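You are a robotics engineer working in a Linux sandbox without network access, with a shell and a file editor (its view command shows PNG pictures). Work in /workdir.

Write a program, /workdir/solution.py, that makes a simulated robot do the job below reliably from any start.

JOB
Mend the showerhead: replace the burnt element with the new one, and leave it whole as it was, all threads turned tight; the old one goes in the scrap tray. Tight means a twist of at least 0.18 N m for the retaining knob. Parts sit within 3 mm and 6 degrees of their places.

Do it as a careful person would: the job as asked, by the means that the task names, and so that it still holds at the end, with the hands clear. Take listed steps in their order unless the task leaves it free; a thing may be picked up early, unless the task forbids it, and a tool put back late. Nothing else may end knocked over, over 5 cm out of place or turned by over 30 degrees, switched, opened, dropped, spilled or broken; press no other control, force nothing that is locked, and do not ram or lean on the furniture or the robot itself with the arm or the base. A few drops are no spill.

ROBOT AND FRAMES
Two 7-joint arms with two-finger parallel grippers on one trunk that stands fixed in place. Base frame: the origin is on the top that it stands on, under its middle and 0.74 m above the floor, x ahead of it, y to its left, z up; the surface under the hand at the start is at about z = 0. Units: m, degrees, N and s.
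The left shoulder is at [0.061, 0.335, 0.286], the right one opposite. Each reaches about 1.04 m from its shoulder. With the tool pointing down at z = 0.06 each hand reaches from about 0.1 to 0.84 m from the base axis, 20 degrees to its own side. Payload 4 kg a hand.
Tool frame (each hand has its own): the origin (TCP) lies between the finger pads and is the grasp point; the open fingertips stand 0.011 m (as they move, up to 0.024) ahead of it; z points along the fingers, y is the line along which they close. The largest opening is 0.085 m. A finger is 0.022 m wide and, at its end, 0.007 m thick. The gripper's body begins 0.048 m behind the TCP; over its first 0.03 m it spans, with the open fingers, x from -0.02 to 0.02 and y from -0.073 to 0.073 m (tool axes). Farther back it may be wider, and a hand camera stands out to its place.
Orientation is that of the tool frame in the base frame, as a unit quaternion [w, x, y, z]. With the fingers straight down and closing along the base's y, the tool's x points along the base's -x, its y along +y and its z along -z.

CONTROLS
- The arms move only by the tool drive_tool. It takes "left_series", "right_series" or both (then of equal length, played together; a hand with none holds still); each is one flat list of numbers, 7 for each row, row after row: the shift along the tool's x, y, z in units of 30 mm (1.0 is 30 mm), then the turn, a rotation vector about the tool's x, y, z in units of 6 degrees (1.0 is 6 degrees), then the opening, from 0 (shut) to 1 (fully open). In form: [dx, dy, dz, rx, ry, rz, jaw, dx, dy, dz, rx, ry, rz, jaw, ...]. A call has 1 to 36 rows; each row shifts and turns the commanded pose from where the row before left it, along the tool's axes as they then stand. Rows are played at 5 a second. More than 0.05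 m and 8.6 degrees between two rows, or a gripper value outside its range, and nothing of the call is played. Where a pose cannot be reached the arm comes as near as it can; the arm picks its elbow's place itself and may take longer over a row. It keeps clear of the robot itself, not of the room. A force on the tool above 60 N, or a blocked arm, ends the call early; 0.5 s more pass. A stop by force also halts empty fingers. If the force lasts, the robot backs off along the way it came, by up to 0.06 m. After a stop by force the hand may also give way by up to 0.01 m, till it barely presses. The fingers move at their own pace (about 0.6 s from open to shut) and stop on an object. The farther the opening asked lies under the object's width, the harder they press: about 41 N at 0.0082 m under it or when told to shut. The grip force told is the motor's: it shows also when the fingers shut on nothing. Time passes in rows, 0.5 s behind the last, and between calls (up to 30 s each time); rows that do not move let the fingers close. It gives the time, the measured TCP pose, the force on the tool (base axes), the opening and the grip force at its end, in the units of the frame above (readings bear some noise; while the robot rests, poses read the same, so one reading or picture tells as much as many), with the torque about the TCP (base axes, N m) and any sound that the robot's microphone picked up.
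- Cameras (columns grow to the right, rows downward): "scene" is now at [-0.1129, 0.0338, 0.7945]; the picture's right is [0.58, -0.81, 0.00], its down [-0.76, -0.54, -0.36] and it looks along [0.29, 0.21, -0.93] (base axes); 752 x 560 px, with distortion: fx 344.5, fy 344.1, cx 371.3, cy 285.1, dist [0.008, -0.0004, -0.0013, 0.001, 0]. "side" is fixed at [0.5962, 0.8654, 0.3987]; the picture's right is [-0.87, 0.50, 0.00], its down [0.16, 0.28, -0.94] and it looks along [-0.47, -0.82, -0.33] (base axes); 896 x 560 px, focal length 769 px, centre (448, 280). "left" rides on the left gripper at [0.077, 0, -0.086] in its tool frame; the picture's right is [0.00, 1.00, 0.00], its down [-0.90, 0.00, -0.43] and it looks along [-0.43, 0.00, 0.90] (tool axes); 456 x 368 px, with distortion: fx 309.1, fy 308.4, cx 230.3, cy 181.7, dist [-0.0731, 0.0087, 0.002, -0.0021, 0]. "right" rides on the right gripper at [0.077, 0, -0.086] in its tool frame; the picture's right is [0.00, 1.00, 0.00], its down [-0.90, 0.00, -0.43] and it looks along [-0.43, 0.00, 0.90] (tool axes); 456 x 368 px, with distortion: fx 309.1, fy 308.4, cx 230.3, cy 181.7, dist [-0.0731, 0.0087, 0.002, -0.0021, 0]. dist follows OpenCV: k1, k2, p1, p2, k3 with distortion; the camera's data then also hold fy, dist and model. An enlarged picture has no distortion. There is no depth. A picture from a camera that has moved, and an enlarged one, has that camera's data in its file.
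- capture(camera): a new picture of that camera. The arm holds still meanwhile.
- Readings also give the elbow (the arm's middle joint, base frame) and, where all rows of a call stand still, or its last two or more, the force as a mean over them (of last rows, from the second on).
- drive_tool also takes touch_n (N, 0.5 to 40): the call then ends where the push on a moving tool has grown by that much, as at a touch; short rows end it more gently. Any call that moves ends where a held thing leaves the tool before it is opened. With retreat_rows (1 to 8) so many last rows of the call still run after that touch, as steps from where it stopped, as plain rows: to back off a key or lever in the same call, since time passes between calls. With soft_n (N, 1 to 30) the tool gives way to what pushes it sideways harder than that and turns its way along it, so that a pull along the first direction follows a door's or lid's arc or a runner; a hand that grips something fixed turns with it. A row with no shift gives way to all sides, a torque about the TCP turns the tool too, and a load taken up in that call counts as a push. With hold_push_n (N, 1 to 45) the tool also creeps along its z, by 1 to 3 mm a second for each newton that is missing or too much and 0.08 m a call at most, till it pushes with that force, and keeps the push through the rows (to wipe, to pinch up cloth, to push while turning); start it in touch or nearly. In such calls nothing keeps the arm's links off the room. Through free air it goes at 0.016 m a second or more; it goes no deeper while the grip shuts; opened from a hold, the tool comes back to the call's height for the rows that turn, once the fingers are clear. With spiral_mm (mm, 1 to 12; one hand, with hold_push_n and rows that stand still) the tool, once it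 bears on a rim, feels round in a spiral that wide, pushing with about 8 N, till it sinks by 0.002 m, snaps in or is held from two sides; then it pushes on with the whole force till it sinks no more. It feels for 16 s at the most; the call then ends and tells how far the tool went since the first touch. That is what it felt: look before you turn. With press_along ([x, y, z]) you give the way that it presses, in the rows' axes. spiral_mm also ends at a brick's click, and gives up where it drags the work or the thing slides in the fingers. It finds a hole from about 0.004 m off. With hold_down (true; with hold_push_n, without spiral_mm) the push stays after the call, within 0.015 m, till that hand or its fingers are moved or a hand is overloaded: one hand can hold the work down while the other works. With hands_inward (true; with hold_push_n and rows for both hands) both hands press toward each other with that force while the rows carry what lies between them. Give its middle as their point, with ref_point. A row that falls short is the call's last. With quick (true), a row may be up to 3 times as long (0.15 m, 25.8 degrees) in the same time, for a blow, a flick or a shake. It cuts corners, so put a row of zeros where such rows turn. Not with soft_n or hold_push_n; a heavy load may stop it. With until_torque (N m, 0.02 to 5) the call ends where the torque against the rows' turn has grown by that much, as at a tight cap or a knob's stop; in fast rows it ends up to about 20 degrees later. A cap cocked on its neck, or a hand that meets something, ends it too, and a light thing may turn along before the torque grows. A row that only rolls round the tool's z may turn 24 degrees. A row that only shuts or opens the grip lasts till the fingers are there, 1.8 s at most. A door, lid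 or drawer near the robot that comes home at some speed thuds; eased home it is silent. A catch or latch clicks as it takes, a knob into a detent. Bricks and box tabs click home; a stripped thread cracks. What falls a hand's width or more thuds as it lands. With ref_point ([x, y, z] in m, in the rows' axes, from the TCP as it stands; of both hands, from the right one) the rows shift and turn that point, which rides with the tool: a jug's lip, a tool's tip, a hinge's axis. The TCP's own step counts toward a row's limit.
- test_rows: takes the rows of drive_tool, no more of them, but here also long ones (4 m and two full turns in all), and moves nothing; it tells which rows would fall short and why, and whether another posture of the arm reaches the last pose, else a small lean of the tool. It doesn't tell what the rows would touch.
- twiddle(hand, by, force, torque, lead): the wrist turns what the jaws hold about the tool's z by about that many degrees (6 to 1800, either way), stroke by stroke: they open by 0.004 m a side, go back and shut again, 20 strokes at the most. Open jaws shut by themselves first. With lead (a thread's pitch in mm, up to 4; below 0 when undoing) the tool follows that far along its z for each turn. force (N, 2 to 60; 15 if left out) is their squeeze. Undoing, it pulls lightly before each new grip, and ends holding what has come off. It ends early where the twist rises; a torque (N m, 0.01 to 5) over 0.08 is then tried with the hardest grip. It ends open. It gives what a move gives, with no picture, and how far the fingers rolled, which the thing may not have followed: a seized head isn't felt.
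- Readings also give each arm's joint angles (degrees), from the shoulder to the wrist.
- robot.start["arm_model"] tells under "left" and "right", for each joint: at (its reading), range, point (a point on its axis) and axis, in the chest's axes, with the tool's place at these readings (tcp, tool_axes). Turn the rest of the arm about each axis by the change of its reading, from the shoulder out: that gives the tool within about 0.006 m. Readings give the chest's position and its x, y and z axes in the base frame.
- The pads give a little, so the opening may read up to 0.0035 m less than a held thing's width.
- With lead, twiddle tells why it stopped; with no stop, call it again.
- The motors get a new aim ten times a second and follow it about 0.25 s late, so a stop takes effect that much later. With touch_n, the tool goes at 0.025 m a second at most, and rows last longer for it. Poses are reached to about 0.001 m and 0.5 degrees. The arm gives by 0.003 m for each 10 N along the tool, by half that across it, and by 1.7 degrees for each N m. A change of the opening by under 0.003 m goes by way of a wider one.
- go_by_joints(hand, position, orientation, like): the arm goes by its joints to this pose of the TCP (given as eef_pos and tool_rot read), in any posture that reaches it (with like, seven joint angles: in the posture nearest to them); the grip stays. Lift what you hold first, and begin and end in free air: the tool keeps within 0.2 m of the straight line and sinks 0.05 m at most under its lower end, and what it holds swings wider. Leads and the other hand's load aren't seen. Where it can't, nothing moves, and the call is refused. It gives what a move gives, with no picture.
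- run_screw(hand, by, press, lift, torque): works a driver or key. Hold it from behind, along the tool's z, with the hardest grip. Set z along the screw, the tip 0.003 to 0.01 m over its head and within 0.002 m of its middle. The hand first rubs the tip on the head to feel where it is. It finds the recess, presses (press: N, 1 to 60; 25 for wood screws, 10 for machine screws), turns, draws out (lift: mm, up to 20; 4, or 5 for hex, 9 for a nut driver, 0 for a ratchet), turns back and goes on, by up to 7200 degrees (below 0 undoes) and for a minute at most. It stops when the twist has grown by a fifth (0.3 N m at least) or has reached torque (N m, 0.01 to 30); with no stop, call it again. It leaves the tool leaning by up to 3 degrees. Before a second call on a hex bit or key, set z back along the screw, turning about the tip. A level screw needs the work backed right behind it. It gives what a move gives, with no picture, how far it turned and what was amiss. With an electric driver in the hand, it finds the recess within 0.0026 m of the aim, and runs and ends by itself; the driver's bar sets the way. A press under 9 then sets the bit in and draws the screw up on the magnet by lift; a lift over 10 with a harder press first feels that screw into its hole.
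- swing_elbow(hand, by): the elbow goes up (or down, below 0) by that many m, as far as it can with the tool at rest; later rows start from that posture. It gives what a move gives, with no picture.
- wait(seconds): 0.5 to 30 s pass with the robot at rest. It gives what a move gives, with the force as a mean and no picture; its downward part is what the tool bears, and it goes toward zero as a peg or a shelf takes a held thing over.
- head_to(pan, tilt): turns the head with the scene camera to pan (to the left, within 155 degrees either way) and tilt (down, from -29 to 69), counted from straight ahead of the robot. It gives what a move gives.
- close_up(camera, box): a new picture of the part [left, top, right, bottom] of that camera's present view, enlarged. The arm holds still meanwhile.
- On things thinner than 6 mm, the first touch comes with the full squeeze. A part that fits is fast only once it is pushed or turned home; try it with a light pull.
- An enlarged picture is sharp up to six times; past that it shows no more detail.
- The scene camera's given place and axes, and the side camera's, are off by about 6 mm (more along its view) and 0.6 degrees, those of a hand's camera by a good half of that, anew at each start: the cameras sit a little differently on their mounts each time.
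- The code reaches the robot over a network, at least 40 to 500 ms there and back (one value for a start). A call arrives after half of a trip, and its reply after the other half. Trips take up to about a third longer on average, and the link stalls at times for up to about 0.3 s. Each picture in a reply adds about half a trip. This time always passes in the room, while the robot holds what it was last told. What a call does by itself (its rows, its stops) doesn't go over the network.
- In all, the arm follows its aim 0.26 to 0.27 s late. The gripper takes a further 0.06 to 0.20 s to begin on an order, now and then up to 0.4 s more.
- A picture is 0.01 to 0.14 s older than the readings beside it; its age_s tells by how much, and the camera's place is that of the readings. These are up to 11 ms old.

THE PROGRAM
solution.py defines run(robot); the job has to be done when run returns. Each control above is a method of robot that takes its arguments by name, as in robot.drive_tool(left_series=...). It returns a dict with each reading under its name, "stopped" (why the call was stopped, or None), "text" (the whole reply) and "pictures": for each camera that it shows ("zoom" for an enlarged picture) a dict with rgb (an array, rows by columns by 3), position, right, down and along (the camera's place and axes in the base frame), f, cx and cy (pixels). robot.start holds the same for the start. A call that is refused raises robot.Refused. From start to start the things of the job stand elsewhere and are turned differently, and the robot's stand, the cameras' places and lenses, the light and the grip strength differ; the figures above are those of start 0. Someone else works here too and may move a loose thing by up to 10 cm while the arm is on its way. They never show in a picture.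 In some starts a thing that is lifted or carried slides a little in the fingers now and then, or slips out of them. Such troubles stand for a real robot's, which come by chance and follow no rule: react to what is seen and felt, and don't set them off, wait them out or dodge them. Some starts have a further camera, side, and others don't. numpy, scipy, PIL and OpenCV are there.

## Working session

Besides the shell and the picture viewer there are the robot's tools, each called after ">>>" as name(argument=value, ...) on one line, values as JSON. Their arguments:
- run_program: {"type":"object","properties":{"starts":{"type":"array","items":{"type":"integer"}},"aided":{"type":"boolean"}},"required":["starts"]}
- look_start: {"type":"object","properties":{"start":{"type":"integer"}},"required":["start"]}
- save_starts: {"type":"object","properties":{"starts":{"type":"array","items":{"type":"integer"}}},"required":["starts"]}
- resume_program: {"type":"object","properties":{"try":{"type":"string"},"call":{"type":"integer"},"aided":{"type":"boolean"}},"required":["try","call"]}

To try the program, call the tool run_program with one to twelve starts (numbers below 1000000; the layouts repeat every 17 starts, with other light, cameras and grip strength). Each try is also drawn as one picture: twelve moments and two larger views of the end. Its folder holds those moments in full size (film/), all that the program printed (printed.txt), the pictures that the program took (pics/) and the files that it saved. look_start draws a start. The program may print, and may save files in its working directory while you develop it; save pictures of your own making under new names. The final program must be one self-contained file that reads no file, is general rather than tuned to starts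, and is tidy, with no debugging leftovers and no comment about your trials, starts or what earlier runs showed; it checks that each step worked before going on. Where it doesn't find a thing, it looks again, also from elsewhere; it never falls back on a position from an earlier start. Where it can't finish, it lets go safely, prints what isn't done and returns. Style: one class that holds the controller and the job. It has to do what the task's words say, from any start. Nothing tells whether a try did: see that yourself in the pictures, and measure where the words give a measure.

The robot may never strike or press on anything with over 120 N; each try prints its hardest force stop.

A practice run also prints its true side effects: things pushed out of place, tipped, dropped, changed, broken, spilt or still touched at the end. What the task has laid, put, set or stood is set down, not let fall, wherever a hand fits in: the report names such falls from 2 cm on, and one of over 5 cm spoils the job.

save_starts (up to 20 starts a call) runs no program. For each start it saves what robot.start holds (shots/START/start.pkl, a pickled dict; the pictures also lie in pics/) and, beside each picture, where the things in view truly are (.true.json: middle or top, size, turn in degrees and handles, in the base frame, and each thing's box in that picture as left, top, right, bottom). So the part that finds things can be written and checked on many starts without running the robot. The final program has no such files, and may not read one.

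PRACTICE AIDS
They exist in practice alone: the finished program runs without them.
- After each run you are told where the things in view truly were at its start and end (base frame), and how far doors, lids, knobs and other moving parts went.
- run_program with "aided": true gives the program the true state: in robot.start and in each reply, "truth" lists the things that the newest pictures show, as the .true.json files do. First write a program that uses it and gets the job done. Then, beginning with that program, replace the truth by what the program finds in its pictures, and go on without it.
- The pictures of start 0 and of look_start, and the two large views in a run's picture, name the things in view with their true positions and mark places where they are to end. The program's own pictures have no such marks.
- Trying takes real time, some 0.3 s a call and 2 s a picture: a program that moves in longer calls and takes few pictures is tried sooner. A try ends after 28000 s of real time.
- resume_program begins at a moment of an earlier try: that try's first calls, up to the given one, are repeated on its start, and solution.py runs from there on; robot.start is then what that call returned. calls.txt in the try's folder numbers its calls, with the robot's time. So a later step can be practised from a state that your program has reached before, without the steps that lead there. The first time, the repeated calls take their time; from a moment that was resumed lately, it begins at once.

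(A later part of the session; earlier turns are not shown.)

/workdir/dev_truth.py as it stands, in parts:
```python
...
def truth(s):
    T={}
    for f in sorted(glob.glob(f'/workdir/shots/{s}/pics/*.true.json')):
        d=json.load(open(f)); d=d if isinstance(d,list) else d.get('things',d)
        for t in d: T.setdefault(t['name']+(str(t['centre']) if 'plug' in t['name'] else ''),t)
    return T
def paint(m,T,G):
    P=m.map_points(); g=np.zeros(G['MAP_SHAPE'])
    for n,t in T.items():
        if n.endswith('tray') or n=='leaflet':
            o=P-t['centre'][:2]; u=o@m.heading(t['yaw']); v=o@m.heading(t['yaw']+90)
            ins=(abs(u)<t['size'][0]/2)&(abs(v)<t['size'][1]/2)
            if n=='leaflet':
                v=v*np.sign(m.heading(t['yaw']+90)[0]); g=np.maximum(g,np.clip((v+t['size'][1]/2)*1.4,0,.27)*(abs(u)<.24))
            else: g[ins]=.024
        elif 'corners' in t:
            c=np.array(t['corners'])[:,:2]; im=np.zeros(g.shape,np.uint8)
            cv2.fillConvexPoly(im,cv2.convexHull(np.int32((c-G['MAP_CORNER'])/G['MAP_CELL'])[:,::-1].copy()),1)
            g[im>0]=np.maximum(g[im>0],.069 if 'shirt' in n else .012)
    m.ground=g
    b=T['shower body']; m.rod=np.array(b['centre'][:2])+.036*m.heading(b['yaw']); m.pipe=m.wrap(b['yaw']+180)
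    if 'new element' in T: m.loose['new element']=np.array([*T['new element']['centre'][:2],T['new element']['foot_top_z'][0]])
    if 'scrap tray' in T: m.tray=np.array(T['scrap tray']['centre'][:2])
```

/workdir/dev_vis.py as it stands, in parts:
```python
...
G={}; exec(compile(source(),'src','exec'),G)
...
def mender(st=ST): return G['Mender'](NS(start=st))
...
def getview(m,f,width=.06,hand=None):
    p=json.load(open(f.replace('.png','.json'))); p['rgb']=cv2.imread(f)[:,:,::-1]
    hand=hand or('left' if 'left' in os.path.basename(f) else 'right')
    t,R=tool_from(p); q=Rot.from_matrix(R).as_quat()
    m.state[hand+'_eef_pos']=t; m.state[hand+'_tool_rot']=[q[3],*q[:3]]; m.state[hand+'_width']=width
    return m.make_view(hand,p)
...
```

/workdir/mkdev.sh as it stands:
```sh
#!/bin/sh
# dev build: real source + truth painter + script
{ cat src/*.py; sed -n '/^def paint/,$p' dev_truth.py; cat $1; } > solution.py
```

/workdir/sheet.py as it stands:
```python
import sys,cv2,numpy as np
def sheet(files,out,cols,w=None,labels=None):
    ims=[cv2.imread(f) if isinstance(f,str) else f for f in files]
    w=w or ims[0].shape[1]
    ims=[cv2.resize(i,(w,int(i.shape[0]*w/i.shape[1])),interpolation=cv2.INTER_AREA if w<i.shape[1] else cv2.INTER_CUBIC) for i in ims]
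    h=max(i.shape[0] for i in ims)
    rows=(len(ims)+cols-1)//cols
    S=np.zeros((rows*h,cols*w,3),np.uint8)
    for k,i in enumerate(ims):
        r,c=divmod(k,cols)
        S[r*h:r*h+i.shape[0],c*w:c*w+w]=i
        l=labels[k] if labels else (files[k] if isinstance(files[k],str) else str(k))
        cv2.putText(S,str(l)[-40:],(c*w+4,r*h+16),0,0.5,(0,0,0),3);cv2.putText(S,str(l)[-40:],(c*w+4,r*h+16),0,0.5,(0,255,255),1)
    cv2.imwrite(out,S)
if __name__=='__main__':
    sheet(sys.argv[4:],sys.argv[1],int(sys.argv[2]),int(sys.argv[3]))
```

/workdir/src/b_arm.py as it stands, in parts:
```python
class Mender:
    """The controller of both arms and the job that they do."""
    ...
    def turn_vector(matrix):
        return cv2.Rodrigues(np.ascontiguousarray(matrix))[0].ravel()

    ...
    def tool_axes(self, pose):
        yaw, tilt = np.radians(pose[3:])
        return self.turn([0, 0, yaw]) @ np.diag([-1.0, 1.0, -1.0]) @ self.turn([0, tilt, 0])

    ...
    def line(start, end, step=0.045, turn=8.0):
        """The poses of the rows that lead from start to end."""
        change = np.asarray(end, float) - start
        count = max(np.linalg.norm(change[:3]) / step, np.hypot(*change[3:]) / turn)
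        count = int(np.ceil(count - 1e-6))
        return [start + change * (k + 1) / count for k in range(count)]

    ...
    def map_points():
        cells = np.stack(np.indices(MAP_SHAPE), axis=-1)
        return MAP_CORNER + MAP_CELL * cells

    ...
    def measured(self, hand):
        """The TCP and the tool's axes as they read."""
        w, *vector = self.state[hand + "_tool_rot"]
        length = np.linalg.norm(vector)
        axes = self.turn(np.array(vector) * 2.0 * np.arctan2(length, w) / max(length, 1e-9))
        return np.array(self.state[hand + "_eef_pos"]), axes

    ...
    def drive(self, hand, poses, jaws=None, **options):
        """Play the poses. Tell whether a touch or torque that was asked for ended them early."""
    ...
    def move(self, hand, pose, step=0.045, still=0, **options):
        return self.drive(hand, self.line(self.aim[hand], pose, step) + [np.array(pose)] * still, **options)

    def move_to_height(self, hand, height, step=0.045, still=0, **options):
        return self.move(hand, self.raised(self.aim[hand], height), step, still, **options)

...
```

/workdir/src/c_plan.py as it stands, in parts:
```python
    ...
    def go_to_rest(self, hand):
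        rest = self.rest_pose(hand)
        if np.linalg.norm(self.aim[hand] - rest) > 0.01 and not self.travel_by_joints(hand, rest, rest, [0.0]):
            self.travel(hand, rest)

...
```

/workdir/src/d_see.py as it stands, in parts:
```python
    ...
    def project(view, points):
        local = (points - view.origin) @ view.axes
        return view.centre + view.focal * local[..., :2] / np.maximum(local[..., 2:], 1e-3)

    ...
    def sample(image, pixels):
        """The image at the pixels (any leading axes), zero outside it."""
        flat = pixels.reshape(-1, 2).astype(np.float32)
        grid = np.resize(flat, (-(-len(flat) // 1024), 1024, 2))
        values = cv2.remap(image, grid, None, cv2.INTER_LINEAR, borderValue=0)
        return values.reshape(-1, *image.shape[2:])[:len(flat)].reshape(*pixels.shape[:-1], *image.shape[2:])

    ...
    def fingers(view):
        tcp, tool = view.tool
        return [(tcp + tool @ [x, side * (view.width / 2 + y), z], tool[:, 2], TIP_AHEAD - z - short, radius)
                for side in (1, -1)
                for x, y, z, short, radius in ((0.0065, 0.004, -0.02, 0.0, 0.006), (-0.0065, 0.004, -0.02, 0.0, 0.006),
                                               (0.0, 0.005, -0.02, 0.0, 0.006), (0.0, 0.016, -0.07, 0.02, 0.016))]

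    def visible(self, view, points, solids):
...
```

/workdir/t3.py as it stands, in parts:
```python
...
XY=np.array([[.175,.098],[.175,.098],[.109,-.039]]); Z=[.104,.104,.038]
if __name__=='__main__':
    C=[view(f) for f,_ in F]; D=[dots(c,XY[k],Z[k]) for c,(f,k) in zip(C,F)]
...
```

View /workdir/v/a.png

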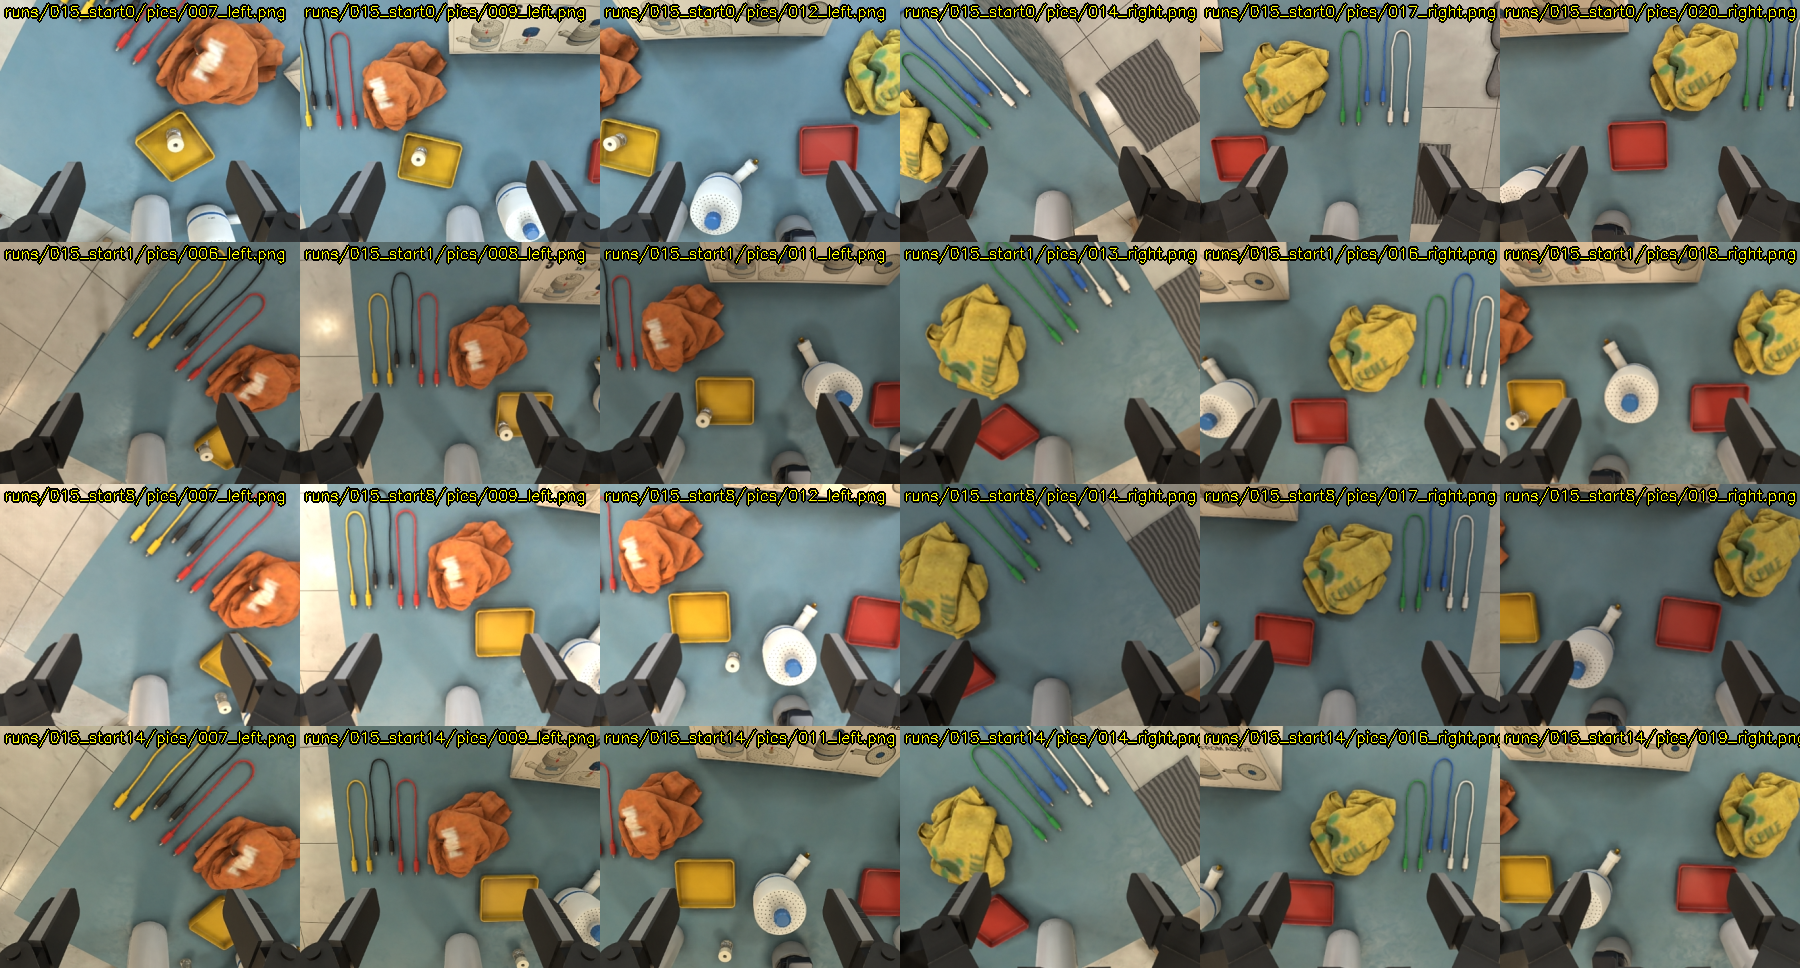

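```bash
cd /workdir && cat > e13.py <<'EOF'

def run(robot):
    s=Mender(robot); h='right'; L=[]
    def note(tag):
        t,R=s.measured(h); L.append((tag,((t-s.aim[h][:3])*1000).round(1).tolist(),np.degrees(s.turn_vector(R@s.tool_axes(s.aim[h]).T)).round(2).tolist()))
    s.move_to_height(h,.36); s.go_to_rest(h)
    A=np.array([.3,-.4,.30,150,0]); B=A+[0,.09,0,0,0]
    for k in range(6):
        P=(A,B)[k%2]
        s.move(h,P); note('fast')
        for j in range(2): s.drive(h,[P]); note(' still')
        s.drive(h,[P]*5); note(' still5')
        s.drive(h,[P+[0,0,.0002,0,0]]); note(' tiny')
        s.drive(h,[P+[0,0,-.002,0,0]]); note(' 2mm')
        s.move(h,P+[0,0,-.02,0,0],step=.004); note(' 4mm rows')
        s.move(h,P+[0,0,-.04,0,0],step=.004,touch_n=5); note(' 4mm rows touch')
        s.move(h,P+[0,0,-.08,0,0],step=.01); note(' 10mm rows')
    for k in range(8):
        P=(A,B)[k%2]
        s.drive(h,s.line(s.aim[h],P+[0,0,.002,0,0])+[P]); note('fast+2mm')
    for k in range(8):
        P=(A,B)[k%2]
        s.drive(h,s.line(s.aim[h],P+[0,0,.004,0,0])+[P+[0,0,z,0,0] for z in(.003,.002,.001,0)]); note('fast+4x1mm')
    open('log.txt','w').write('\n'.join(map(str,L)))
EOF
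./mkdev.sh e13.py
```

```text
(no output)
```

>>> run_program(starts=[0])

```text
start 0: the program ran to its end; ended at 123 s after 72 calls; force stops 0; side effects: none; picture: runs/016_start0/film.png
truly, at the start (base frame, m): shower body middle [0.152, 0.166, 0.064], turned 133.0 degrees; spray rose middle [0.127, 0.192, 0.091], turned 133.0 degrees; new element middle [0.263, 0.438, 0.026], turned -4.0 degrees; retaining knob middle [0.127, 0.192, 0.125], turned 133.0 degrees; shower scrap top [0.237, -0.074, 0.004], turned -88.0 degrees; small orange t-shirt middle [0.429, 0.48, 0.023]; red plug middle [0.348, 0.595, 0.006], turned 55.0 degrees; red lead middle [0.463, 0.614, 0.002]; red plug middle [0.348, 0.633, 0.006], turned -84.0 degrees; spares tray middle [0.245, 0.416, 0.011], turned -103.0 degrees; black plug middle [0.398, 0.653, 0.006], turned -75.0 degrees; black plug middle [0.398, 0.691, 0.006], turned -70.0 degrees; black lead middle [0.512, 0.672, 0.002]; leaflet middle [0.598, 0.156, 0.133], turned -89.0 degrees; yellow plug middle [0.348, 0.711, 0.006], turned 69.0 degrees; scrap tray middle [0.237, -0.074, 0.011], turned -88.0 degrees
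truly, at the end (base frame, m): shower body middle [0.152, 0.166, 0.064], turned 133.0 degrees; spray rose middle [0.127, 0.192, 0.091], turned 133.0 degrees; new element middle [0.263, 0.438, 0.026], turned -4.0 degrees; retaining knob middle [0.127, 0.192, 0.125], turned 133.0 degrees; shower scrap top [0.237, -0.074, 0.004], turned -88.0 degrees; small orange t-shirt middle [0.429, 0.48, 0.023]; green plug middle [0.348, -0.335, 0.006], turned -77.0 degrees; green plug middle [0.348, -0.373, 0.006], turned -79.0 degrees; red plug middle [0.348, 0.595, 0.006], turned 55.0 degrees; red lead middle [0.463, 0.614, 0.002]; blue plug middle [0.398, -0.393, 0.006], turned -75.0 degrees; red plug middle [0.348, 0.633, 0.006], turned -84.0 degrees; small yellow t-shirt middle [0.424, -0.203, 0.021]; spares tray middle [0.245, 0.416, 0.011], turned -103.0 degrees; black plug middle [0.398, 0.653, 0.006], turned -75.0 degrees; white plug middle [0.348, -0.45, 0.006], turned 89.0 degrees
```

```bash
cd /workdir && cat runs/016_start0/log.txt | tr -d "'(),"
```

```text
fast [-1.4 2.6 1.0] [-0.28 -0.16 0.09]
 still [-1.0 2.1 1.0] [-0.17 -0.19 -0.02]
 still [-1.0 2.1 1.0] [-0.17 -0.19 -0.02]
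 still5 [-1.0 2.1 1.0] [-0.17 -0.19 -0.02]
 tiny [-0.6 1.4 0.1] [-0.17 -0.19 -0.02]
 2mm [0.1 1.3 -0.5] [-0.17 -0.19 -0.02]
 4mm rows [1.1 0.7 -0.7] [-0.17 -0.19 -0.02]
 4mm rows touch [0.2 -0.5 -0.3] [-0.17 -0.19 -0.02]
 10mm rows [-1.2 0.2 -1.3] [-0.11 0.03 -0.02]
fast [-2.3 1.2 1.7] [-0.28 -0.16 -0.02]
 still [-2.2 1.0 1.4] [-0.11 0.03 -0.02]
 still [-2.2 1.0 1.4] [-0.11 0.03 -0.02]
 still5 [-2.2 1.0 1.4] [-0.11 0.03 -0.02]
 tiny [-1.8 0.2 1.0] [-0.11 0.03 -0.02]
 2mm [-1.2 0.3 0.9] [-0.11 0.03 -0.02]
 4mm rows [-1.6 0.1 1.0] [0.03 0.11 -0.02]
 4mm rows touch [-0.7 0.3 0.6] [-0.11 0.03 -0.02]
 10mm rows [0.3 0.1 -0.1] [-0.11 0.03 -0.02]
fast [0.9 -2.2 -0.4] [0.08 -0.14 -0.02]
 still [1.1 -1.9 -0.9] [-0.11 0.03 -0.02]
 still [1.1 -1.9 -0.8] [-0.11 0.03 -0.02]
 still5 [1.1 -1.9 -0.9] [-0.11 0.03 -0.02]
 tiny [1.6 -1.3 -0.2] [-0.11 0.03 -0.02]
 2mm [0.8 -0.2 0.4] [-0.11 0.03 -0.02]
 4mm rows [0.6 0.3 -0.1] [-0.08 0.14 -0.02]
 4mm rows touch [-0.1 1.0 0.2] [-0.11 0.03 -0.02]
 10mm rows [-0.6 -1.7 -0.1] [-0.11 0.03 -0.02]
fast [-2.6 3.6 0.2] [-0.28 -0.16 0.09]
 still [-2.5 3.2 -0.3] [-0.11 0.03 -0.02]
 still [-2.5 3.2 -0.2] [-0.11 0.03 -0.02]
 still5 [-2.5 3.2 -0.2] [-0.11 0.03 -0.02]
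 tiny [-1.2 2.7 0.6] [-0.11 0.03 -0.02]
 2mm [-1.3 1.4 -0.8] [-0.11 0.03 -0.02]
 4mm rows [0.3 0.1 0.4] [-0.08 0.14 -0.02]
 4mm rows touch [0.0 0.9 0.7] [-0.11 0.03 -0.02]
 10mm rows [0.3 -0.5 -1.1] [-0.11 0.03 -0.02]
fast [0.9 -2.9 -1.0] [0.11 -0.03 -0.02]
 still [1.2 -2.8 -1.2] [-0.11 0.03 -0.02]
 still [1.2 -2.8 -1.2] [-0.11 0.03 -0.02]
 still5 [1.2 -2.8 -1.2] [-0.11 0.03 -0.02]
 tiny [0.4 -1.9 -0.5] [-0.11 0.03 -0.02]
 2mm [1.6 -1.3 0.2] [-0.11 0.03 -0.02]
 4mm rows [0.0 0.1 0.4] [-0.11 0.03 0.09]
 4mm rows touch [0.6 -0.1 0.4] [-0.11 0.03 -0.02]
 10mm rows [0.1 -1.0 0.1] [-0.08 0.14 -0.02]
fast [2.4 -0.1 0.2] [-0.25 -0.05 -0.02]
 still [2.7 -0.2 -0.1] [-0.11 0.03 -0.02]
 still [2.7 -0.2 -0.1] [-0.11 0.03 -0.02]
 still5 [2.7 -0.2 -0.1] [-0.11 0.03 -0.02]
 tiny [1.9 -0.9 0.9] [-0.11 0.03 -0.02]
 2mm [1.4 0.3 0.9] [-0.11 0.03 -0.02]
 4mm rows [-0.2 1.1 0.4] [-0.08 0.14 0.09]
 4mm rows touch [-0.3 0.8 0.6] [-0.11 0.03 -0.02]
 10mm rows [-0.3 -0.1 -0.4] [-0.08 0.14 -0.02]
fast+2mm [0.0 0.2 2.0] [-0.0 0.0 -0.02]
fast+2mm [-0.7 -1.0 0.3] [-0.14 -0.08 -0.02]
fast+2mm [0.8 0.3 0.1] [-0.0 0.0 -0.02]
fast+2mm [0.3 2.2 1.5] [-0.11 0.03 -0.02]
fast+2mm [0.9 -0.1 1.2] [-0.0 0.0 -0.02]
fast+2mm [-0.5 0.8 0.8] [-0.14 -0.08 -0.02]
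fast+2mm [-1.5 -0.8 1.4] [-0.0 0.0 -0.02]
fast+2mm [0.5 0.2 2.9] [-0.14 -0.08 -0.02]
fast+4x1mm [-0.6 -0.1 1.4] [-0.11 0.03 -0.02]
fast+4x1mm [-0.2 -0.7 1.1] [-0.11 0.03 -0.02]
fast+4x1mm [-0.8 0.3 0.2] [-0.11 0.03 -0.02]
fast+4x1mm [-0.7 0.2 1.0] [-0.11 0.03 -0.02]
fast+4x1mm [-0.3 0.0 0.9] [-0.11 0.03 -0.02]
fast+4x1mm [0.3 0.3 0.3] [-0.11 0.03 -0.02]
fast+4x1mm [0.1 -0.5 -0.1] [-0.11 0.03 -0.02]
fast+4x1mm [-0.2 0.0 0.1] [-0.11 0.03 -0.02]
```

```bash
cd /workdir
cat t9.py | head -40; f=""; for s in 0 1 8; do f="$f $(ls runs/015_start$s/pics/*.png | sort | sed -n 11,20p)"; done; python sheet.py v/a.png 10 190 $f
```

```text
import sys; from mock import *; from dev_truth import truth
import solution
r=Mock(16); r.start['truth']=list(truth(16).values()); d=solution.Dev(r)
try: d.go()
except Exception as e: print(e)
h='right'; b=d.balls(h,d.joints(h)); o=d.other_arm(h); print(d.aim[h],np.degrees(d.joints(h)).round(),d.robot_gap(b,o),d.room_gap(d.room(),b[11:]))
g=np.r_[d.rod,.2,d.aim[h][3],0]
for p in d.line(d.aim[h],g):
    q=d.solve(h,d.joints(h),p); b=d.balls(h,q); print(p,d.robot_gap(b,o),d.room_gap(d.room(),b[11:]))
print(d.heights().max(), np.unique(d.heights())[-5:])
```

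View /workdir/v/a.png

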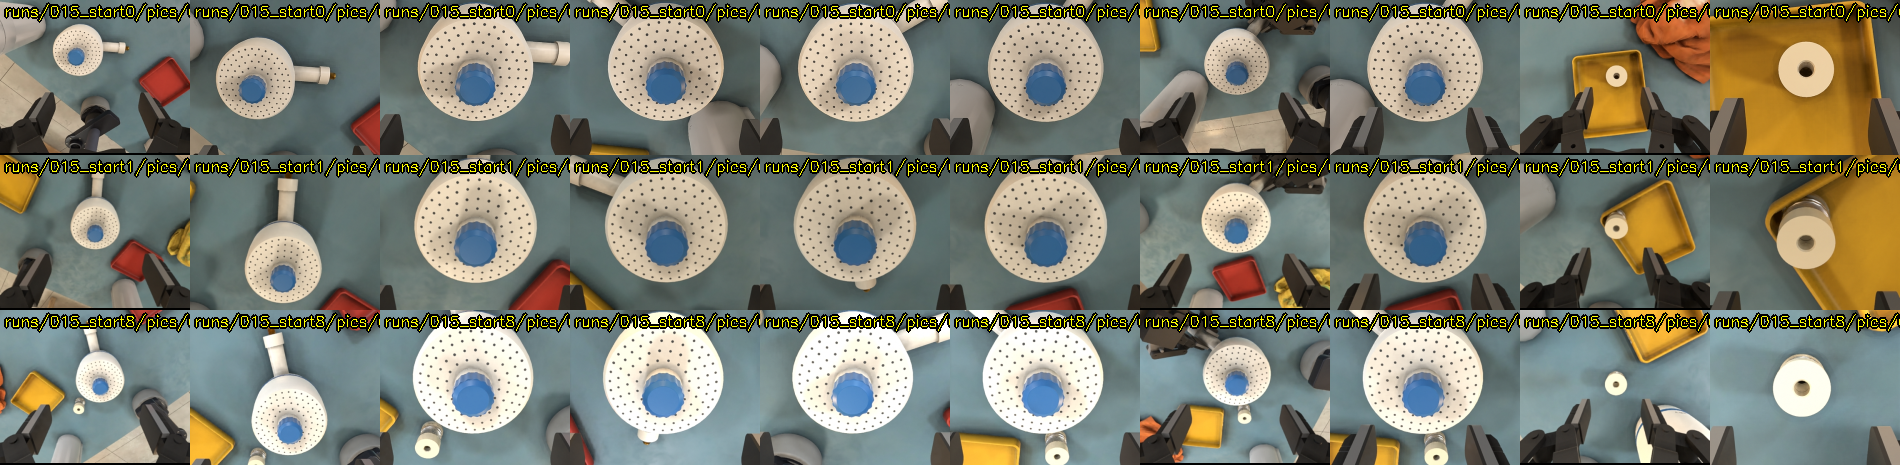

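```bash
cd /workdir && cat > t10.py <<'EOF'
from dev_vis import *
from dev_truth import *
def views(m,s,run='015'):
    fs=sorted(glob.glob(f'runs/{run}_start{s}/pics/*_left.png')+glob.glob(f'runs/{run}_start{s}/pics/*_right.png'))
    return [getview(m,f,.085) for f in fs[2:8]]
def col(v):
    r,g,b=np.moveaxis(v.log,2,0); return np.dstack([r-g,b-g,(r+g+b)/3])
if __name__=='__main__':
  for s in (0,1,2,4,5,6,8,9,12,13,14,16):
    m=mender(); T=truth(s); paint(m,T,G); V=views(m,s)
    for h in('left','right'):
        vs=[v for v in V if v.hand==h]
        P=np.dstack([m.map_points(),np.zeros(G['MAP_SHAPE'])]); ok=(P[...,0]>0)&(P[...,0]<.42)&(abs(P[...,1])<.45); P=P[ok]
        C=np.vstack([m.sample(col(v),m.project(v,P))[m.visible(v,P,m.fingers(v))] for v in vs])
        H,ea,eb=np.histogram2d(C[:,0],C[:,1],bins=np.arange(-1,1,.03)); H=cv2.GaussianBlur(H,(0,0),1); i,j=np.unravel_index(H.argmax(),H.shape)
        near=np.hypot(C[:,0]-ea[i]-.015,C[:,1]-eb[j]-.015)<.1; t=np.median(C[near],0); d=C[near]-t
        out=f"{s} {h[0]} tab {t.round(2)} sd {d.std(0).round(2)} "
        v=vs[2]
        for n,p in (('rose',np.r_[m.rod+[.035,0],.104]),('knob',np.r_[m.rod,.134]),('el',m.loose['new element']+[.01,0,.044]),('red',np.r_[m.tray,.004]),('yel',np.r_[T['spares tray']['centre'][:2],.004]),('or',np.r_[T['small orange t-shirt']['centre'][:2],.04]+[0,-.04,0]),('ye',np.r_[T['small yellow t-shirt']['centre'][:2],.04])):
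            for v in vs[::-1]:
                if m.visible(v,p[None],m.fingers(v))[0]:
                    out+=f"{n}{(m.sample(col(v),m.project(v,p[None]))[0]-t).round(1 if n in('red','yel','or','ye') else 2).tolist()} ".replace(', ',',').replace('0.','.'); break
        import re; print(re.sub(r'(\.\d\d)\d+',r'\1',out))
EOF
python t10.py
```

```text
Traceback (most recent call last):
  File "/workdir/t10.py", line 19, in <module>
    for n,p in (('rose',np.r_[m.rod+[.035,0],.104]),('knob',np.r_[m.rod,.134]),('el',m.loose['new element']+[.01,0,.044]),('red',np.r_[m.tray,.004]),('yel',np.r_[T['spares tray']['centre'][:2],.004]),('or',np.r_[T['small orange t-shirt']['centre'][:2],.04]+[0,-.04,0]),('ye',np.r_[T['small yellow t-shirt']['centre'][:2],.04])):
                                                                                                                                                                                                                                                                                         ~^^^^^^^^^^^^^^^^^^^^^^^^
KeyError: 'small yellow t-shirt'
```

```bash
cd /workdir && cat >> dev_truth.py <<'EOF'
EOF
cat > layouts.py <<'EOF'
L={0:(.127,.192,-47,.263,.438,.237,-.074),1:(.248,-.07,30,.162,.221,.188,-.278),2:(.226,-.117,34,.204,.25,.211,-.294),3:(.175,.098,16,.217,.225,.257,-.089),4:(.28,-.103,25,.237,.16,.227,-.286),5:(.117,.172,-23,.266,.512,.245,-.078),6:(.148,.007,19,.056,.24,.211,-.191),7:(.208,-.115,47,.203,.141,.226,-.293),8:(.196,.029,-33,.158,.154,.255,-.2),9:(.062,.128,-1,.26,.016,.177,-.184),10:(.187,-.067,22,.208,.161,.25,-.256),11:(.192,-.121,18,.159,.086,.207,-.305),12:(.176,-.087,4,.222,.055,.249,-.264),13:(.183,.16,-12,.171,.287,.204,-.115),14:(.19,.048,-35,.036,.171,.192,-.237),15:(.14,.093,17,.139,.234,.246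,-.134),16:(.168,.19,-8,.293,.352,.234,-.086)}
EOF
python - <<'EOF'
import re
s=open('/workdir/t10.py').read()
a=s.index("        for n,p in (('rose'"); b=s.index("\n",a)
s=s[:a]+"""        g=lambda n,z,d=0: np.r_[np.array(T[n]['centre'][:2])+d,z] if n in T else np.array([9,9,0.])
        for n,p in (('rose',np.r_[m.rod+[.035,0],.104]),('knob',np.r_[m.rod,.134]),('el',g('new element',.046,[.01,0])),('red',g('scrap tray',.004)),('yel',g('spares tray',.004)),('or',g('small orange t-shirt',.04,[0,-.04])),('ye',g('small yellow t-shirt',.04))):"""+s[b:]
open('/workdir/t10.py','w').write(s)
EOF
python t10.py
```

```text
0 l tab [-0.26  0.09  5.  ] sd [0.02 0.01 0.12] rose[.23,-.10,.49] knob[-.28,.28,-.10] el[.28,-.21,.49] yel[.5,-1.29,-.20] or[.69,-.5,-.0] 
0 r tab [-0.15 -0.    4.87] sd [0.02 0.01 0.11] red[1.10,-.20,-.30] 
1 l tab [-0.15 -0.01  4.72] sd [0.03 0.01 0.15] rose[.20,-.10,.47] el[.27,-.23,.09] or[.69,-.5,-.20] 
1 r tab [-0.13 -0.03  4.8 ] sd [0.02 0.01 0.14] rose[.20,-.10,.5] knob[-.31,.31,-.02] red[1.10,-.20,-.40] ye[.10,-.60,.10] 
2 l tab [-0.18  0.03  4.61] sd [0.03 0.02 0.14] rose[.21,-.10,.47] el[.25,-.20,.57] or[.69,-.5,-.0] 
2 r tab [-0.22  0.04  4.72] sd [0.02 0.01 0.14] rose[.23,-.10,.66] knob[-.27,.30,.00] or[.80,-.60,-.5] ye[.30,-.80,.10] 
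4 l tab [-0.16 -0.01  4.64] sd [0.02 0.01 0.14] rose[.20,-.10,.37] knob[-.36,.34,-.20] el[.25,-.20,.41] yel[.40,-1.20,-.10] or[.69,-.60,-.10] 
4 r tab [-0.13 -0.03  4.78] sd [0.02 0.01 0.15] rose[.20,-.10,.51] knob[-.34,.31,-.02] el[.21,-.18,.62] or[.80,-.60,-.60] ye[.30,-.80,.20] 
5 l tab [-0.14 -0.03  4.7 ] sd [0.03 0.01 0.14] rose[.23,-.11,.47] knob[-.25,.30,-.10] el[.27,-.20,.47] or[.69,-.5,.0] 
5 r tab [-0.16 -0.01  4.62] sd [0.02 0.01 0.13] red[1.10,-.20,-.30] 
6 l tab [-0.18 -0.03  4.73] sd [0.03 0.01 0.16] rose[.21,-.10,.69] knob[.07,.11,.40] el[.25,-.18,.60] yel[.40,-1.29,.10] or[.80,-.60,-.40] 
6 r tab [-0.15 -0.05  4.74] sd [0.03 0.01 0.17] rose[.23,-.10,.34] knob[-.31,.31,-.07] red[.89,-.20,-.10] yel[.40,-1.29,-.0] ye[.30,-.80,.10] 
8 l tab [-0.16  0.02  5.07] sd [0.02 0.02 0.12] rose[.20,-.10,.31] knob[-.18,.23,.05] el[.21,-.18,.03] red[1.10,-.20,-.30] yel[.40,-1.20,-.0] or[.69,-.60,-.10] 
8 r tab [-0.16  0.01  4.67] sd [0.02 0.01 0.11] red[1.10,-.20,-.30] yel[.5,-1.29,-.0] ye[.20,-.69,.0] 
9 l tab [-0.17  0.04  4.67] sd [0.03 0.02 0.16] rose[.21,-.11,.46] el[.25,-.18,.57] or[.69,-.5,-.30] 
9 r tab [-0.14  0.01  4.73] sd [0.02 0.01 0.12] el[.25,-.20,.55] red[.89,-.20,-.10] 
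12 l tab [-0.12  0.    4.62] sd [0.03 0.02 0.13] el[.25,-.23,.12] or[.69,-.60,-.10] 
12 r tab [-0.12 -0.01  4.7 ] sd [0.03 0.02 0.15] rose[.20,-.10,.40] knob[-.21,.28,-.03] ye[.10,-.60,.10] 
13 l tab [-0.2   0.02  4.62] sd [0.03 0.02 0.16] rose[.21,-.10,.46] knob[-.31,.31,-.10] el[.25,-.18,.61] or[.69,-.5,-.20] 
13 r tab [-0.14  0.    4.62] sd [0.03 0.01 0.14] red[1.0,-.20,-.10] 
14 l tab [-0.16 -0.05  4.72] sd [0.03 0.02 0.13] rose[.20,-.10,.66] knob[-.14,.25,.09] el[.23,-.17,.52] red[1.10,-.20,-.20] yel[.40,-1.29,.0] or[.80,-.60,-.60] 
14 r tab [-0.16 -0.03  4.8 ] sd [0.02 0.01 0.14] red[1.0,-.20,-.20] yel[.40,-1.29,-.0] ye[.10,-.69,-.10] 
16 l tab [-0.17  0.02  4.76] sd [0.03 0.02 0.16] rose[.23,-.10,.40] knob[-.28,.31,-.09] el[.25,-.20,.58] or[.69,-.60,-.10] 
16 r tab [-0.17 -0.    4.71] sd [0.03 0.01 0.17] rose[.23,-.10,.44] red[1.0,-.20,-.20] 
```

```bash
cd /workdir && ls -lt e*.py | head -5; grep -ln "until_torque" e*.py; cat e9.py | head -70; tail -30 runs/012_start3/printed.txt | cut -c1-200; cat runs/012_start3/calls.txt | wc -l
```

```text
-rw-r--r-- 1 agent agent 1153 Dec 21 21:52 e13.py
-rw-r--r-- 1 agent agent 3343 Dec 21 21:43 e12.py
-rw-r--r-- 1 agent agent  890 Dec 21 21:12 e11.py
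-rw-r--r-- 1 agent agent  711 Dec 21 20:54 e10.py
-rw-r--r-- 1 agent agent 1398 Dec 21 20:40 e9.py
e10.py
e9.py
def run(robot):
    b=B(robot); h='right'; g='left'
    b.jaw[h]=0.55
    def T(*ns):
        print('   T',[(t['name'][:9],t.get('centre'),t.get('yaw'),t.get('tilt')) for t in b.last.get('truth') or [] if any(n in t['name'] for n in ns)])
    c=np.array([0.175,0.098]); e=[0.322,0.008]
    b.gc(h,[*e,0.2],-60)
    b.gc(h,[*e,0.08],-60); b.cap(h); b.zoom(h,[110,90,350,300])
    b.gc(h,[*e,0.027],-60,step=0.015)
    b.grip(h,0)
    b.gc(h,[*e,0.17],-60)
    b.gc(h,[*c,0.17],-60); b.zoom(h,[110,130,350,330]); T('knob')
    a=17; u=np.array([np.cos(np.radians(a)),np.sin(np.radians(a)),0])
    G=np.r_[c,0.030]+0.083*u; R=down(a+180,-35)
    b.go(g,G-0.12*R[:,2],a+180,-35,jaw=0.6)
    b.go(g,G-0.02*R[:,2],a+180,-35)
    b.go(g,G,a+180,-35,step=0.01)
    b.grip(g,0); T('body','rose')
    b.gc(h,[*c,0.159],30)
    b.gc(h,[*c,0.14],30,step=0.003,touch_n=3,tag='seat'); T('knob')
    b.raw(h,[[0,0,0.05,0,0,0,0]]+[[0]*7]*2); T('knob')
    for k in range(10):
        r=b.raw(h,[[0]*7]+[[0,0,0.00104/0.03/20,0,0,2.5,0]]*20,until_torque=0.1,tag='screw'); T('knob')
        if r['stopped']: break
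        b.raw(h,[[0,0,0,0,0,0,0.5]]+[[0,0,0,0,0,-2.5,0.5]]*20)
    print(r['text'].split('\n')[0:2],r['stopped'])
    b.raw(h,[[0]*7]*3,tag='rest')
    for k in range(12):
        b.raw(h,[[0,0,0,0,0,0.5,0]]+[[0]*7]*1,tag='tight'); T('knob','body')
        if abs(b.last[h+'_ft_torque'][2])>0.35: break
[raw] t=496.6 right p=[0.1753 0.0975 0.138 ] yaw=30.2 F=[0.2, 0.3, 0.4] T=[0.04, 0.01, 0.01] w=0.0424 g=0.1 stop=None q=[46, 37, -45, 100, 31, 56, 107]
[screw] t=497.8 right p=[0.1748 0.0979 0.1389] yaw=29.3 F=[0.2, -1.0, 0.2] T=[0.18, -0.04, -0.08] w=0.0318 g=42.8 stop=stopped in row 3  q=[46, 37, -45, 101, 31, 55, 107]
      ['stopped in row 3 (right hand): the torque grew by the amount asked; the commanded pose is now the measured one']
   T [('retaining', [0.175, 0.098, 0.125], 160.0, 0)]
['time: 497.8', 'left_eef_pos: [0.2536, 0.1221, 0.0311]'] stopped in row 3 (right hand): the torque grew by the amount asked; the commanded pose is now the measured one
[rest] t=499.1 right p=[0.1748 0.098  0.1389] yaw=29.5 F=[-0.41, -1.38, 1.15] T=[0.09, 0.03, -0.04] w=0.0318 g=43.2 stop=None q=[46, 37, -45, 101, 31, 55, 107]
[tight] t=500.1 right p=[0.1748 0.0981 0.1388] yaw=26.9 F=[-0.2, -1.2, 0.2] T=[0.08, -0.04, 0.05] w=0.0318 g=42.9 stop=None q=[46, 37, -44, 101, 30, 55, 105]
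   T [('shower bo', [0.209, 0.108, 0.064], -163.0, 0), ('retaining', [0.174, 0.098, 0.125], 157.0, 0)]
[tight] t=501.1 right p=[0.1749 0.0981 0.1388] yaw=23.5 F=[-0.3, -0.5, 0.6] T=[0.01, 0.0, 0.06] w=0.0318 g=42.8 stop=None q=[46, 37, -43, 101, 30, 54, 102]
   T [('shower bo', [0.209, 0.108, 0.064], -163.0, 0), ('retaining', [0.175, 0.098, 0.125], 154.0, 0)]
[tight] t=502.1 right p=[0.1749 0.0983 0.1389] yaw=20.7 F=[0.8, -0.4, -0.6] T=[0.24, -0.04, 0.04] w=0.0318 g=42.5 stop=None q=[47, 36, -43, 101, 29, 54, 100]
   T [('shower bo', [0.209, 0.109, 0.064], -163.0, 0), ('retaining', [0.175, 0.098, 0.125], 151.0, 0)]
[tight] t=503.3 right p=[0.175  0.0982 0.1388] yaw=17.6 F=[-0.8, -0.1, -0.2] T=[0.13, 0.04, 0.03] w=0.0318 g=42.9 stop=None q=[47, 36, -42, 101, 28, 54, 97]
   T [('shower bo', [0.209, 0.109, 0.064], -163.0, 0), ('retaining', [0.175, 0.098, 0.125], 148.0, 0)]
[tight] t=504.4 right p=[0.175  0.0981 0.1388] yaw=14.8 F=[-0.2, -0.7, 0.3] T=[0.02, -0.01, 0.02] w=0.0318 g=42.7 stop=None q=[48, 36, -41, 101, 28, 54, 95]
   T [('shower bo', [0.209, 0.109, 0.064], -163.0, 0), ('retaining', [0.175, 0.098, 0.125], 145.0, 0)]
[tight] t=505.4 right p=[0.175  0.0984 0.1389] yaw=11.6 F=[-0.4, 0.2, -0.5] T=[0.28, -0.06, 0.09] w=0.0318 g=42.6 stop=None q=[48, 36, -40, 101, 27, 54, 92]
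   T [('shower bo', [0.209, 0.109, 0.064], -163.0, 0), ('retaining', [0.175, 0.098, 0.125], 142.0, 0)]
[tight] t=506.4 right p=[0.1749 0.0982 0.1388] yaw=8.7 F=[0.7, -1.0, -0.5] T=[0.1, 0.0, 0.04] w=0.0318 g=42.6 stop=None q=[48, 35, -40, 101, 27, 53, 90]
   T [('shower bo', [0.209, 0.109, 0.064], -163.0, 0), ('retaining', [0.175, 0.098, 0.125], 139.0, 0)]
[tight] t=507.4 right p=[0.1751 0.0985 0.1387] yaw=5.7 F=[-0.2, -0.9, 0.3] T=[0.24, -0.03, 0.03] w=0.0318 g=43.0 stop=None q=[49, 35, -39, 101, 26, 53, 87]
   T [('shower bo', [0.209, 0.109, 0.064], -163.0, 0), ('retaining', [0.175, 0.099, 0.126], 136.0, 0)]
[tight] t=508.4 right p=[0.1751 0.0981 0.1386] yaw=2.7 F=[0.2, -0.5, -0.3] T=[0.24, -0.03, 0.03] w=0.0318 g=42.3 stop=None q=[49, 35, -38, 101, 26, 53, 85]
   T [('shower bo', [0.209, 0.109, 0.064], -163.0, 0), ('retaining', [0.175, 0.098, 0.125], 133.0, 0)]
[tight] t=509.4 right p=[0.1752 0.0983 0.1387] yaw=-0.3 F=[0.0, -0.3, 0.4] T=[0.31, -0.05, 0.06] w=0.0318 g=43.1 stop=None q=[50, 35, -37, 101, 25, 53, 82]
   T [('shower bo', [0.209, 0.109, 0.064], -163.0, 0), ('retaining', [0.175, 0.098, 0.125], 130.0, 0)]
[tight] t=510.5 right p=[0.1752 0.0984 0.1387] yaw=-3.6 F=[0.2, -0.6, -0.3] T=[0.27, -0.02, 0.04] w=0.0318 g=43.0 stop=None q=[50, 34, -36, 101, 24, 53, 80]
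   T [('shower bo', [0.209, 0.109, 0.064], -163.0, 0), ('retaining', [0.175, 0.099, 0.126], 127.0, 0)]
[tight] t=511.5 right p=[0.1751 0.0982 0.1386] yaw=-6.4 F=[0.2, -0.8, -0.1] T=[0.34, -0.06, 0.08] w=0.0318 g=42.6 stop=None q=[51, 34, -36, 101, 24, 52, 77]
   T [('shower bo', [0.209, 0.109, 0.064], -163.0, 0), ('retaining', [0.175, 0.098, 0.125], 124.0, 0)]
315
```

```bash
cd /workdir && cat e10.py; ls runs; grep -v "^   T" runs/013_start3/printed.txt | cut -c1-170 | tail -32; grep "^\[screw\]" runs/012_start3/printed.txt | cut -c1-150
```

```text
def run(robot):
    b=B(robot); h='right'; g='left'
    def T(*ns):
        print('   T',[(t['name'][:9],t.get('centre'),t.get('yaw'),t.get('tilt')) for t in b.last.get('truth') or [] if any(n in t['name'] for n in ns)], b.last['left_force'],b.last['left_ft_torque'])
    c=np.array([0.175,0.098])
    b.grip(h,0.5); b.gc(h,[*c,0.144],20); b.grip(h,0)
    b.raw(h,[[0]*7]*2)
    r=b.raw(h,[[0,0,0,0,0,2,0]]*25,until_torque=0.12,tag='screw'); T('knob','body','rose')
    b.raw(h,[[0]*7]*3,tag='rest')
    for k in range(10):
        b.raw(h,[[0,0,0,0,0,0.5,0]]+[[0]*7]*1,tag='tight'); T('knob','body')
        if abs(b.last[h+'_ft_torque'][2])>0.4: break
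    b.raw(h,[[0]*7]*3,tag='rest'); print(b.last['text'])
002_start3
003_start3
004_start3
005_start3
006_start3
007_start3
008_start3
009_start3
010_start3
011_start3
012_start3
013_start3
014_start0
014_start1
014_start10
014_start11
014_start12
014_start2
014_start4
014_start5
014_start6
014_start7
014_start8
014_start9
015_start0
015_start1
015_start12
015_start13
015_start14
015_start16
015_start2
015_start4
015_start5
015_start6
015_start8
015_start9
016_start0
      ['stopped in row 17 (right hand): the torque grew by the amount asked; the commanded pose is now the measured one']
[rest] t=518.9 right p=[0.1741 0.0983 0.1438] yaw=-160.1 F=[-0.31, -1.16, 0.34] T=[-0.02, -0.07, 0.09] w=0.0311 g=42.8 stop=None q=[77, 29, 3, 101, -2, 50, -53]
[tight] t=519.9 right p=[0.1739 0.0983 0.1437] yaw=-162.5 F=[-0.8, 0.5, -0.7] T=[0.06, -0.01, 0.13] w=0.0311 g=42.5 stop=None q=[78, 29, 4, 101, -2, 50, -55]
[tight] t=521.0 right p=[0.1738 0.0983 0.1437] yaw=-165.7 F=[-0.9, -0.2, -0.1] T=[-0.1, 0.0, 0.22] w=0.0311 g=42.6 stop=None q=[78, 29, 5, 101, -3, 50, -58]
[tight] t=522.0 right p=[0.1742 0.0983 0.1437] yaw=-168.7 F=[-1.2, 0.1, 0.9] T=[0.12, 0.11, 0.26] w=0.0311 g=42.4 stop=None q=[78, 29, 5, 101, -4, 50, -60]
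[tight] t=523.0 right p=[0.1738 0.0986 0.1436] yaw=-171.5 F=[-0.9, -0.3, 1.1] T=[-0.15, 0.01, 0.27] w=0.0311 g=42.9 stop=None q=[79, 29, 6, 101, -4, 50, -63]
[tight] t=524.0 right p=[0.1738 0.0987 0.1436] yaw=-174.4 F=[-0.6, 1.4, 0.3] T=[-0.01, 0.09, 0.36] w=0.0311 g=42.9 stop=None q=[80, 29, 7, 101, -4, 50, -65]
[tight] t=525.0 right p=[0.1741 0.0987 0.1437] yaw=-177.3 F=[-3.0, 1.5, -0.7] T=[-0.31, -0.12, 0.07] w=0.0317 g=42.6 stop=None q=[80, 29, 8, 101, -5, 50, -67]
[tight] t=526.1 right p=[0.1744 0.0994 0.1437] yaw=179.7 F=[-2.6, 0.8, 0.0] T=[0.18, 0.08, 0.42] w=0.0317 g=42.9 stop=None q=[80, 29, 8, 101, -6, 51, -70]
[rest] t=527.3 right p=[0.174  0.0988 0.1434] yaw=179.5 F=[-1.91, 1.28, 0.21] T=[-0.21, -0.01, 0.3] w=0.0317 g=42.8 stop=None q=[80, 29, 8, 101, -6, 51, -70]
time: 527.3
left_eef_pos: [0.2544, 0.1209, 0.031]
left_tool_rot: [0.038, 0.944, 0.136, -0.299]
left_force: [0.6, -0.9, 0.7]
left_mean force: [1.69, -1.3, 0.52]
left_ft_torque: [0.44, 0.06, -0.18]
left_width: 0.0246
left_gripper_force: 43.2
left_joint angles: [36.0, 46.1, 17.5, 116.5, -39.0, 57.4, -4.0]
left_elbow: [0.3121, 0.1588, 0.5769]
right_eef_pos: [0.174, 0.0988, 0.1434]
right_tool_rot: [0.001, 1.0, -0.004, -0.004]
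right_force: [-1.3, 2.1, -0.5]
right_mean force: [-1.91, 1.28, 0.21]
right_ft_torque: [-0.21, -0.01, 0.3]
right_width: 0.0317
right_gripper_force: 42.8
right_joint angles: [80.3, 28.8, 8.2, 101.2, -5.7, 50.6, -70.0]
right_elbow: [0.1012, -0.1282, 0.654]
right joints allow a turn about the tool's z of: [140.0, -310.0]
chest position: [-0.0, -0.0, 0.2859]
chest axes: [[1.0, 0.0, 0.0], [0.0, 1.0, 0.0], [0.0, 0.0, 1.0]]
[screw] t=423.6 right p=[0.1747 0.0981 0.1495] yaw=90.1 F=[-1.1, -2.6, -0.3] T=[-0.07, 0.01, 0.0] w=0.032 g=42.6 stop=None q=[109, 36, 52, 102, -32, 5
[screw] t=435.2 right p=[0.1749 0.0983 0.1487] yaw=89.9 F=[0.1, -1.0, 2.5] T=[-0.02, 0.0, -0.03] w=0.032 g=42.8 stop=None q=[108, 35, 51, 102, -32, 58
[screw] t=446.3 right p=[0.1746 0.0977 0.1465] yaw=90.2 F=[-0.3, 0.8, 0.0] T=[-0.01, -0.02, 0.02] w=0.0312 g=42.8 stop=None q=[110, 37, 55, 102, -35, 
[screw] t=457.5 right p=[0.1748 0.0984 0.1453] yaw=90.0 F=[-0.4, -0.7, 1.8] T=[0.0, 0.0, 0.01] w=0.0321 g=42.7 stop=None q=[107, 35, 49, 102, -31, 57,
[screw] t=468.6 right p=[0.1748 0.0977 0.1432] yaw=89.8 F=[0.9, -1.3, 3.0] T=[-0.08, 0.02, 0.03] w=0.0319 g=42.7 stop=None q=[108, 36, 51, 103, -32, 5
[screw] t=479.8 right p=[0.1748 0.0984 0.1408] yaw=89.9 F=[-0.8, -1.3, 2.2] T=[-0.04, 0.05, -0.04] w=0.0312 g=42.8 stop=None q=[107, 36, 50, 102, -32,
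[screw] t=490.9 right p=[0.1747 0.0984 0.1391] yaw=89.8 F=[-0.9, -0.5, 3.8] T=[0.01, 0.0, 0.03] w=0.0321 g=42.1 stop=None q=[107, 36, 49, 103, -32, 56
[screw] t=497.8 right p=[0.1748 0.0979 0.1389] yaw=29.3 F=[0.2, -1.0, 0.2] T=[0.18, -0.04, -0.08] w=0.0318 g=42.8 stop=stopped in row 3  q=[46, 37, -4
```

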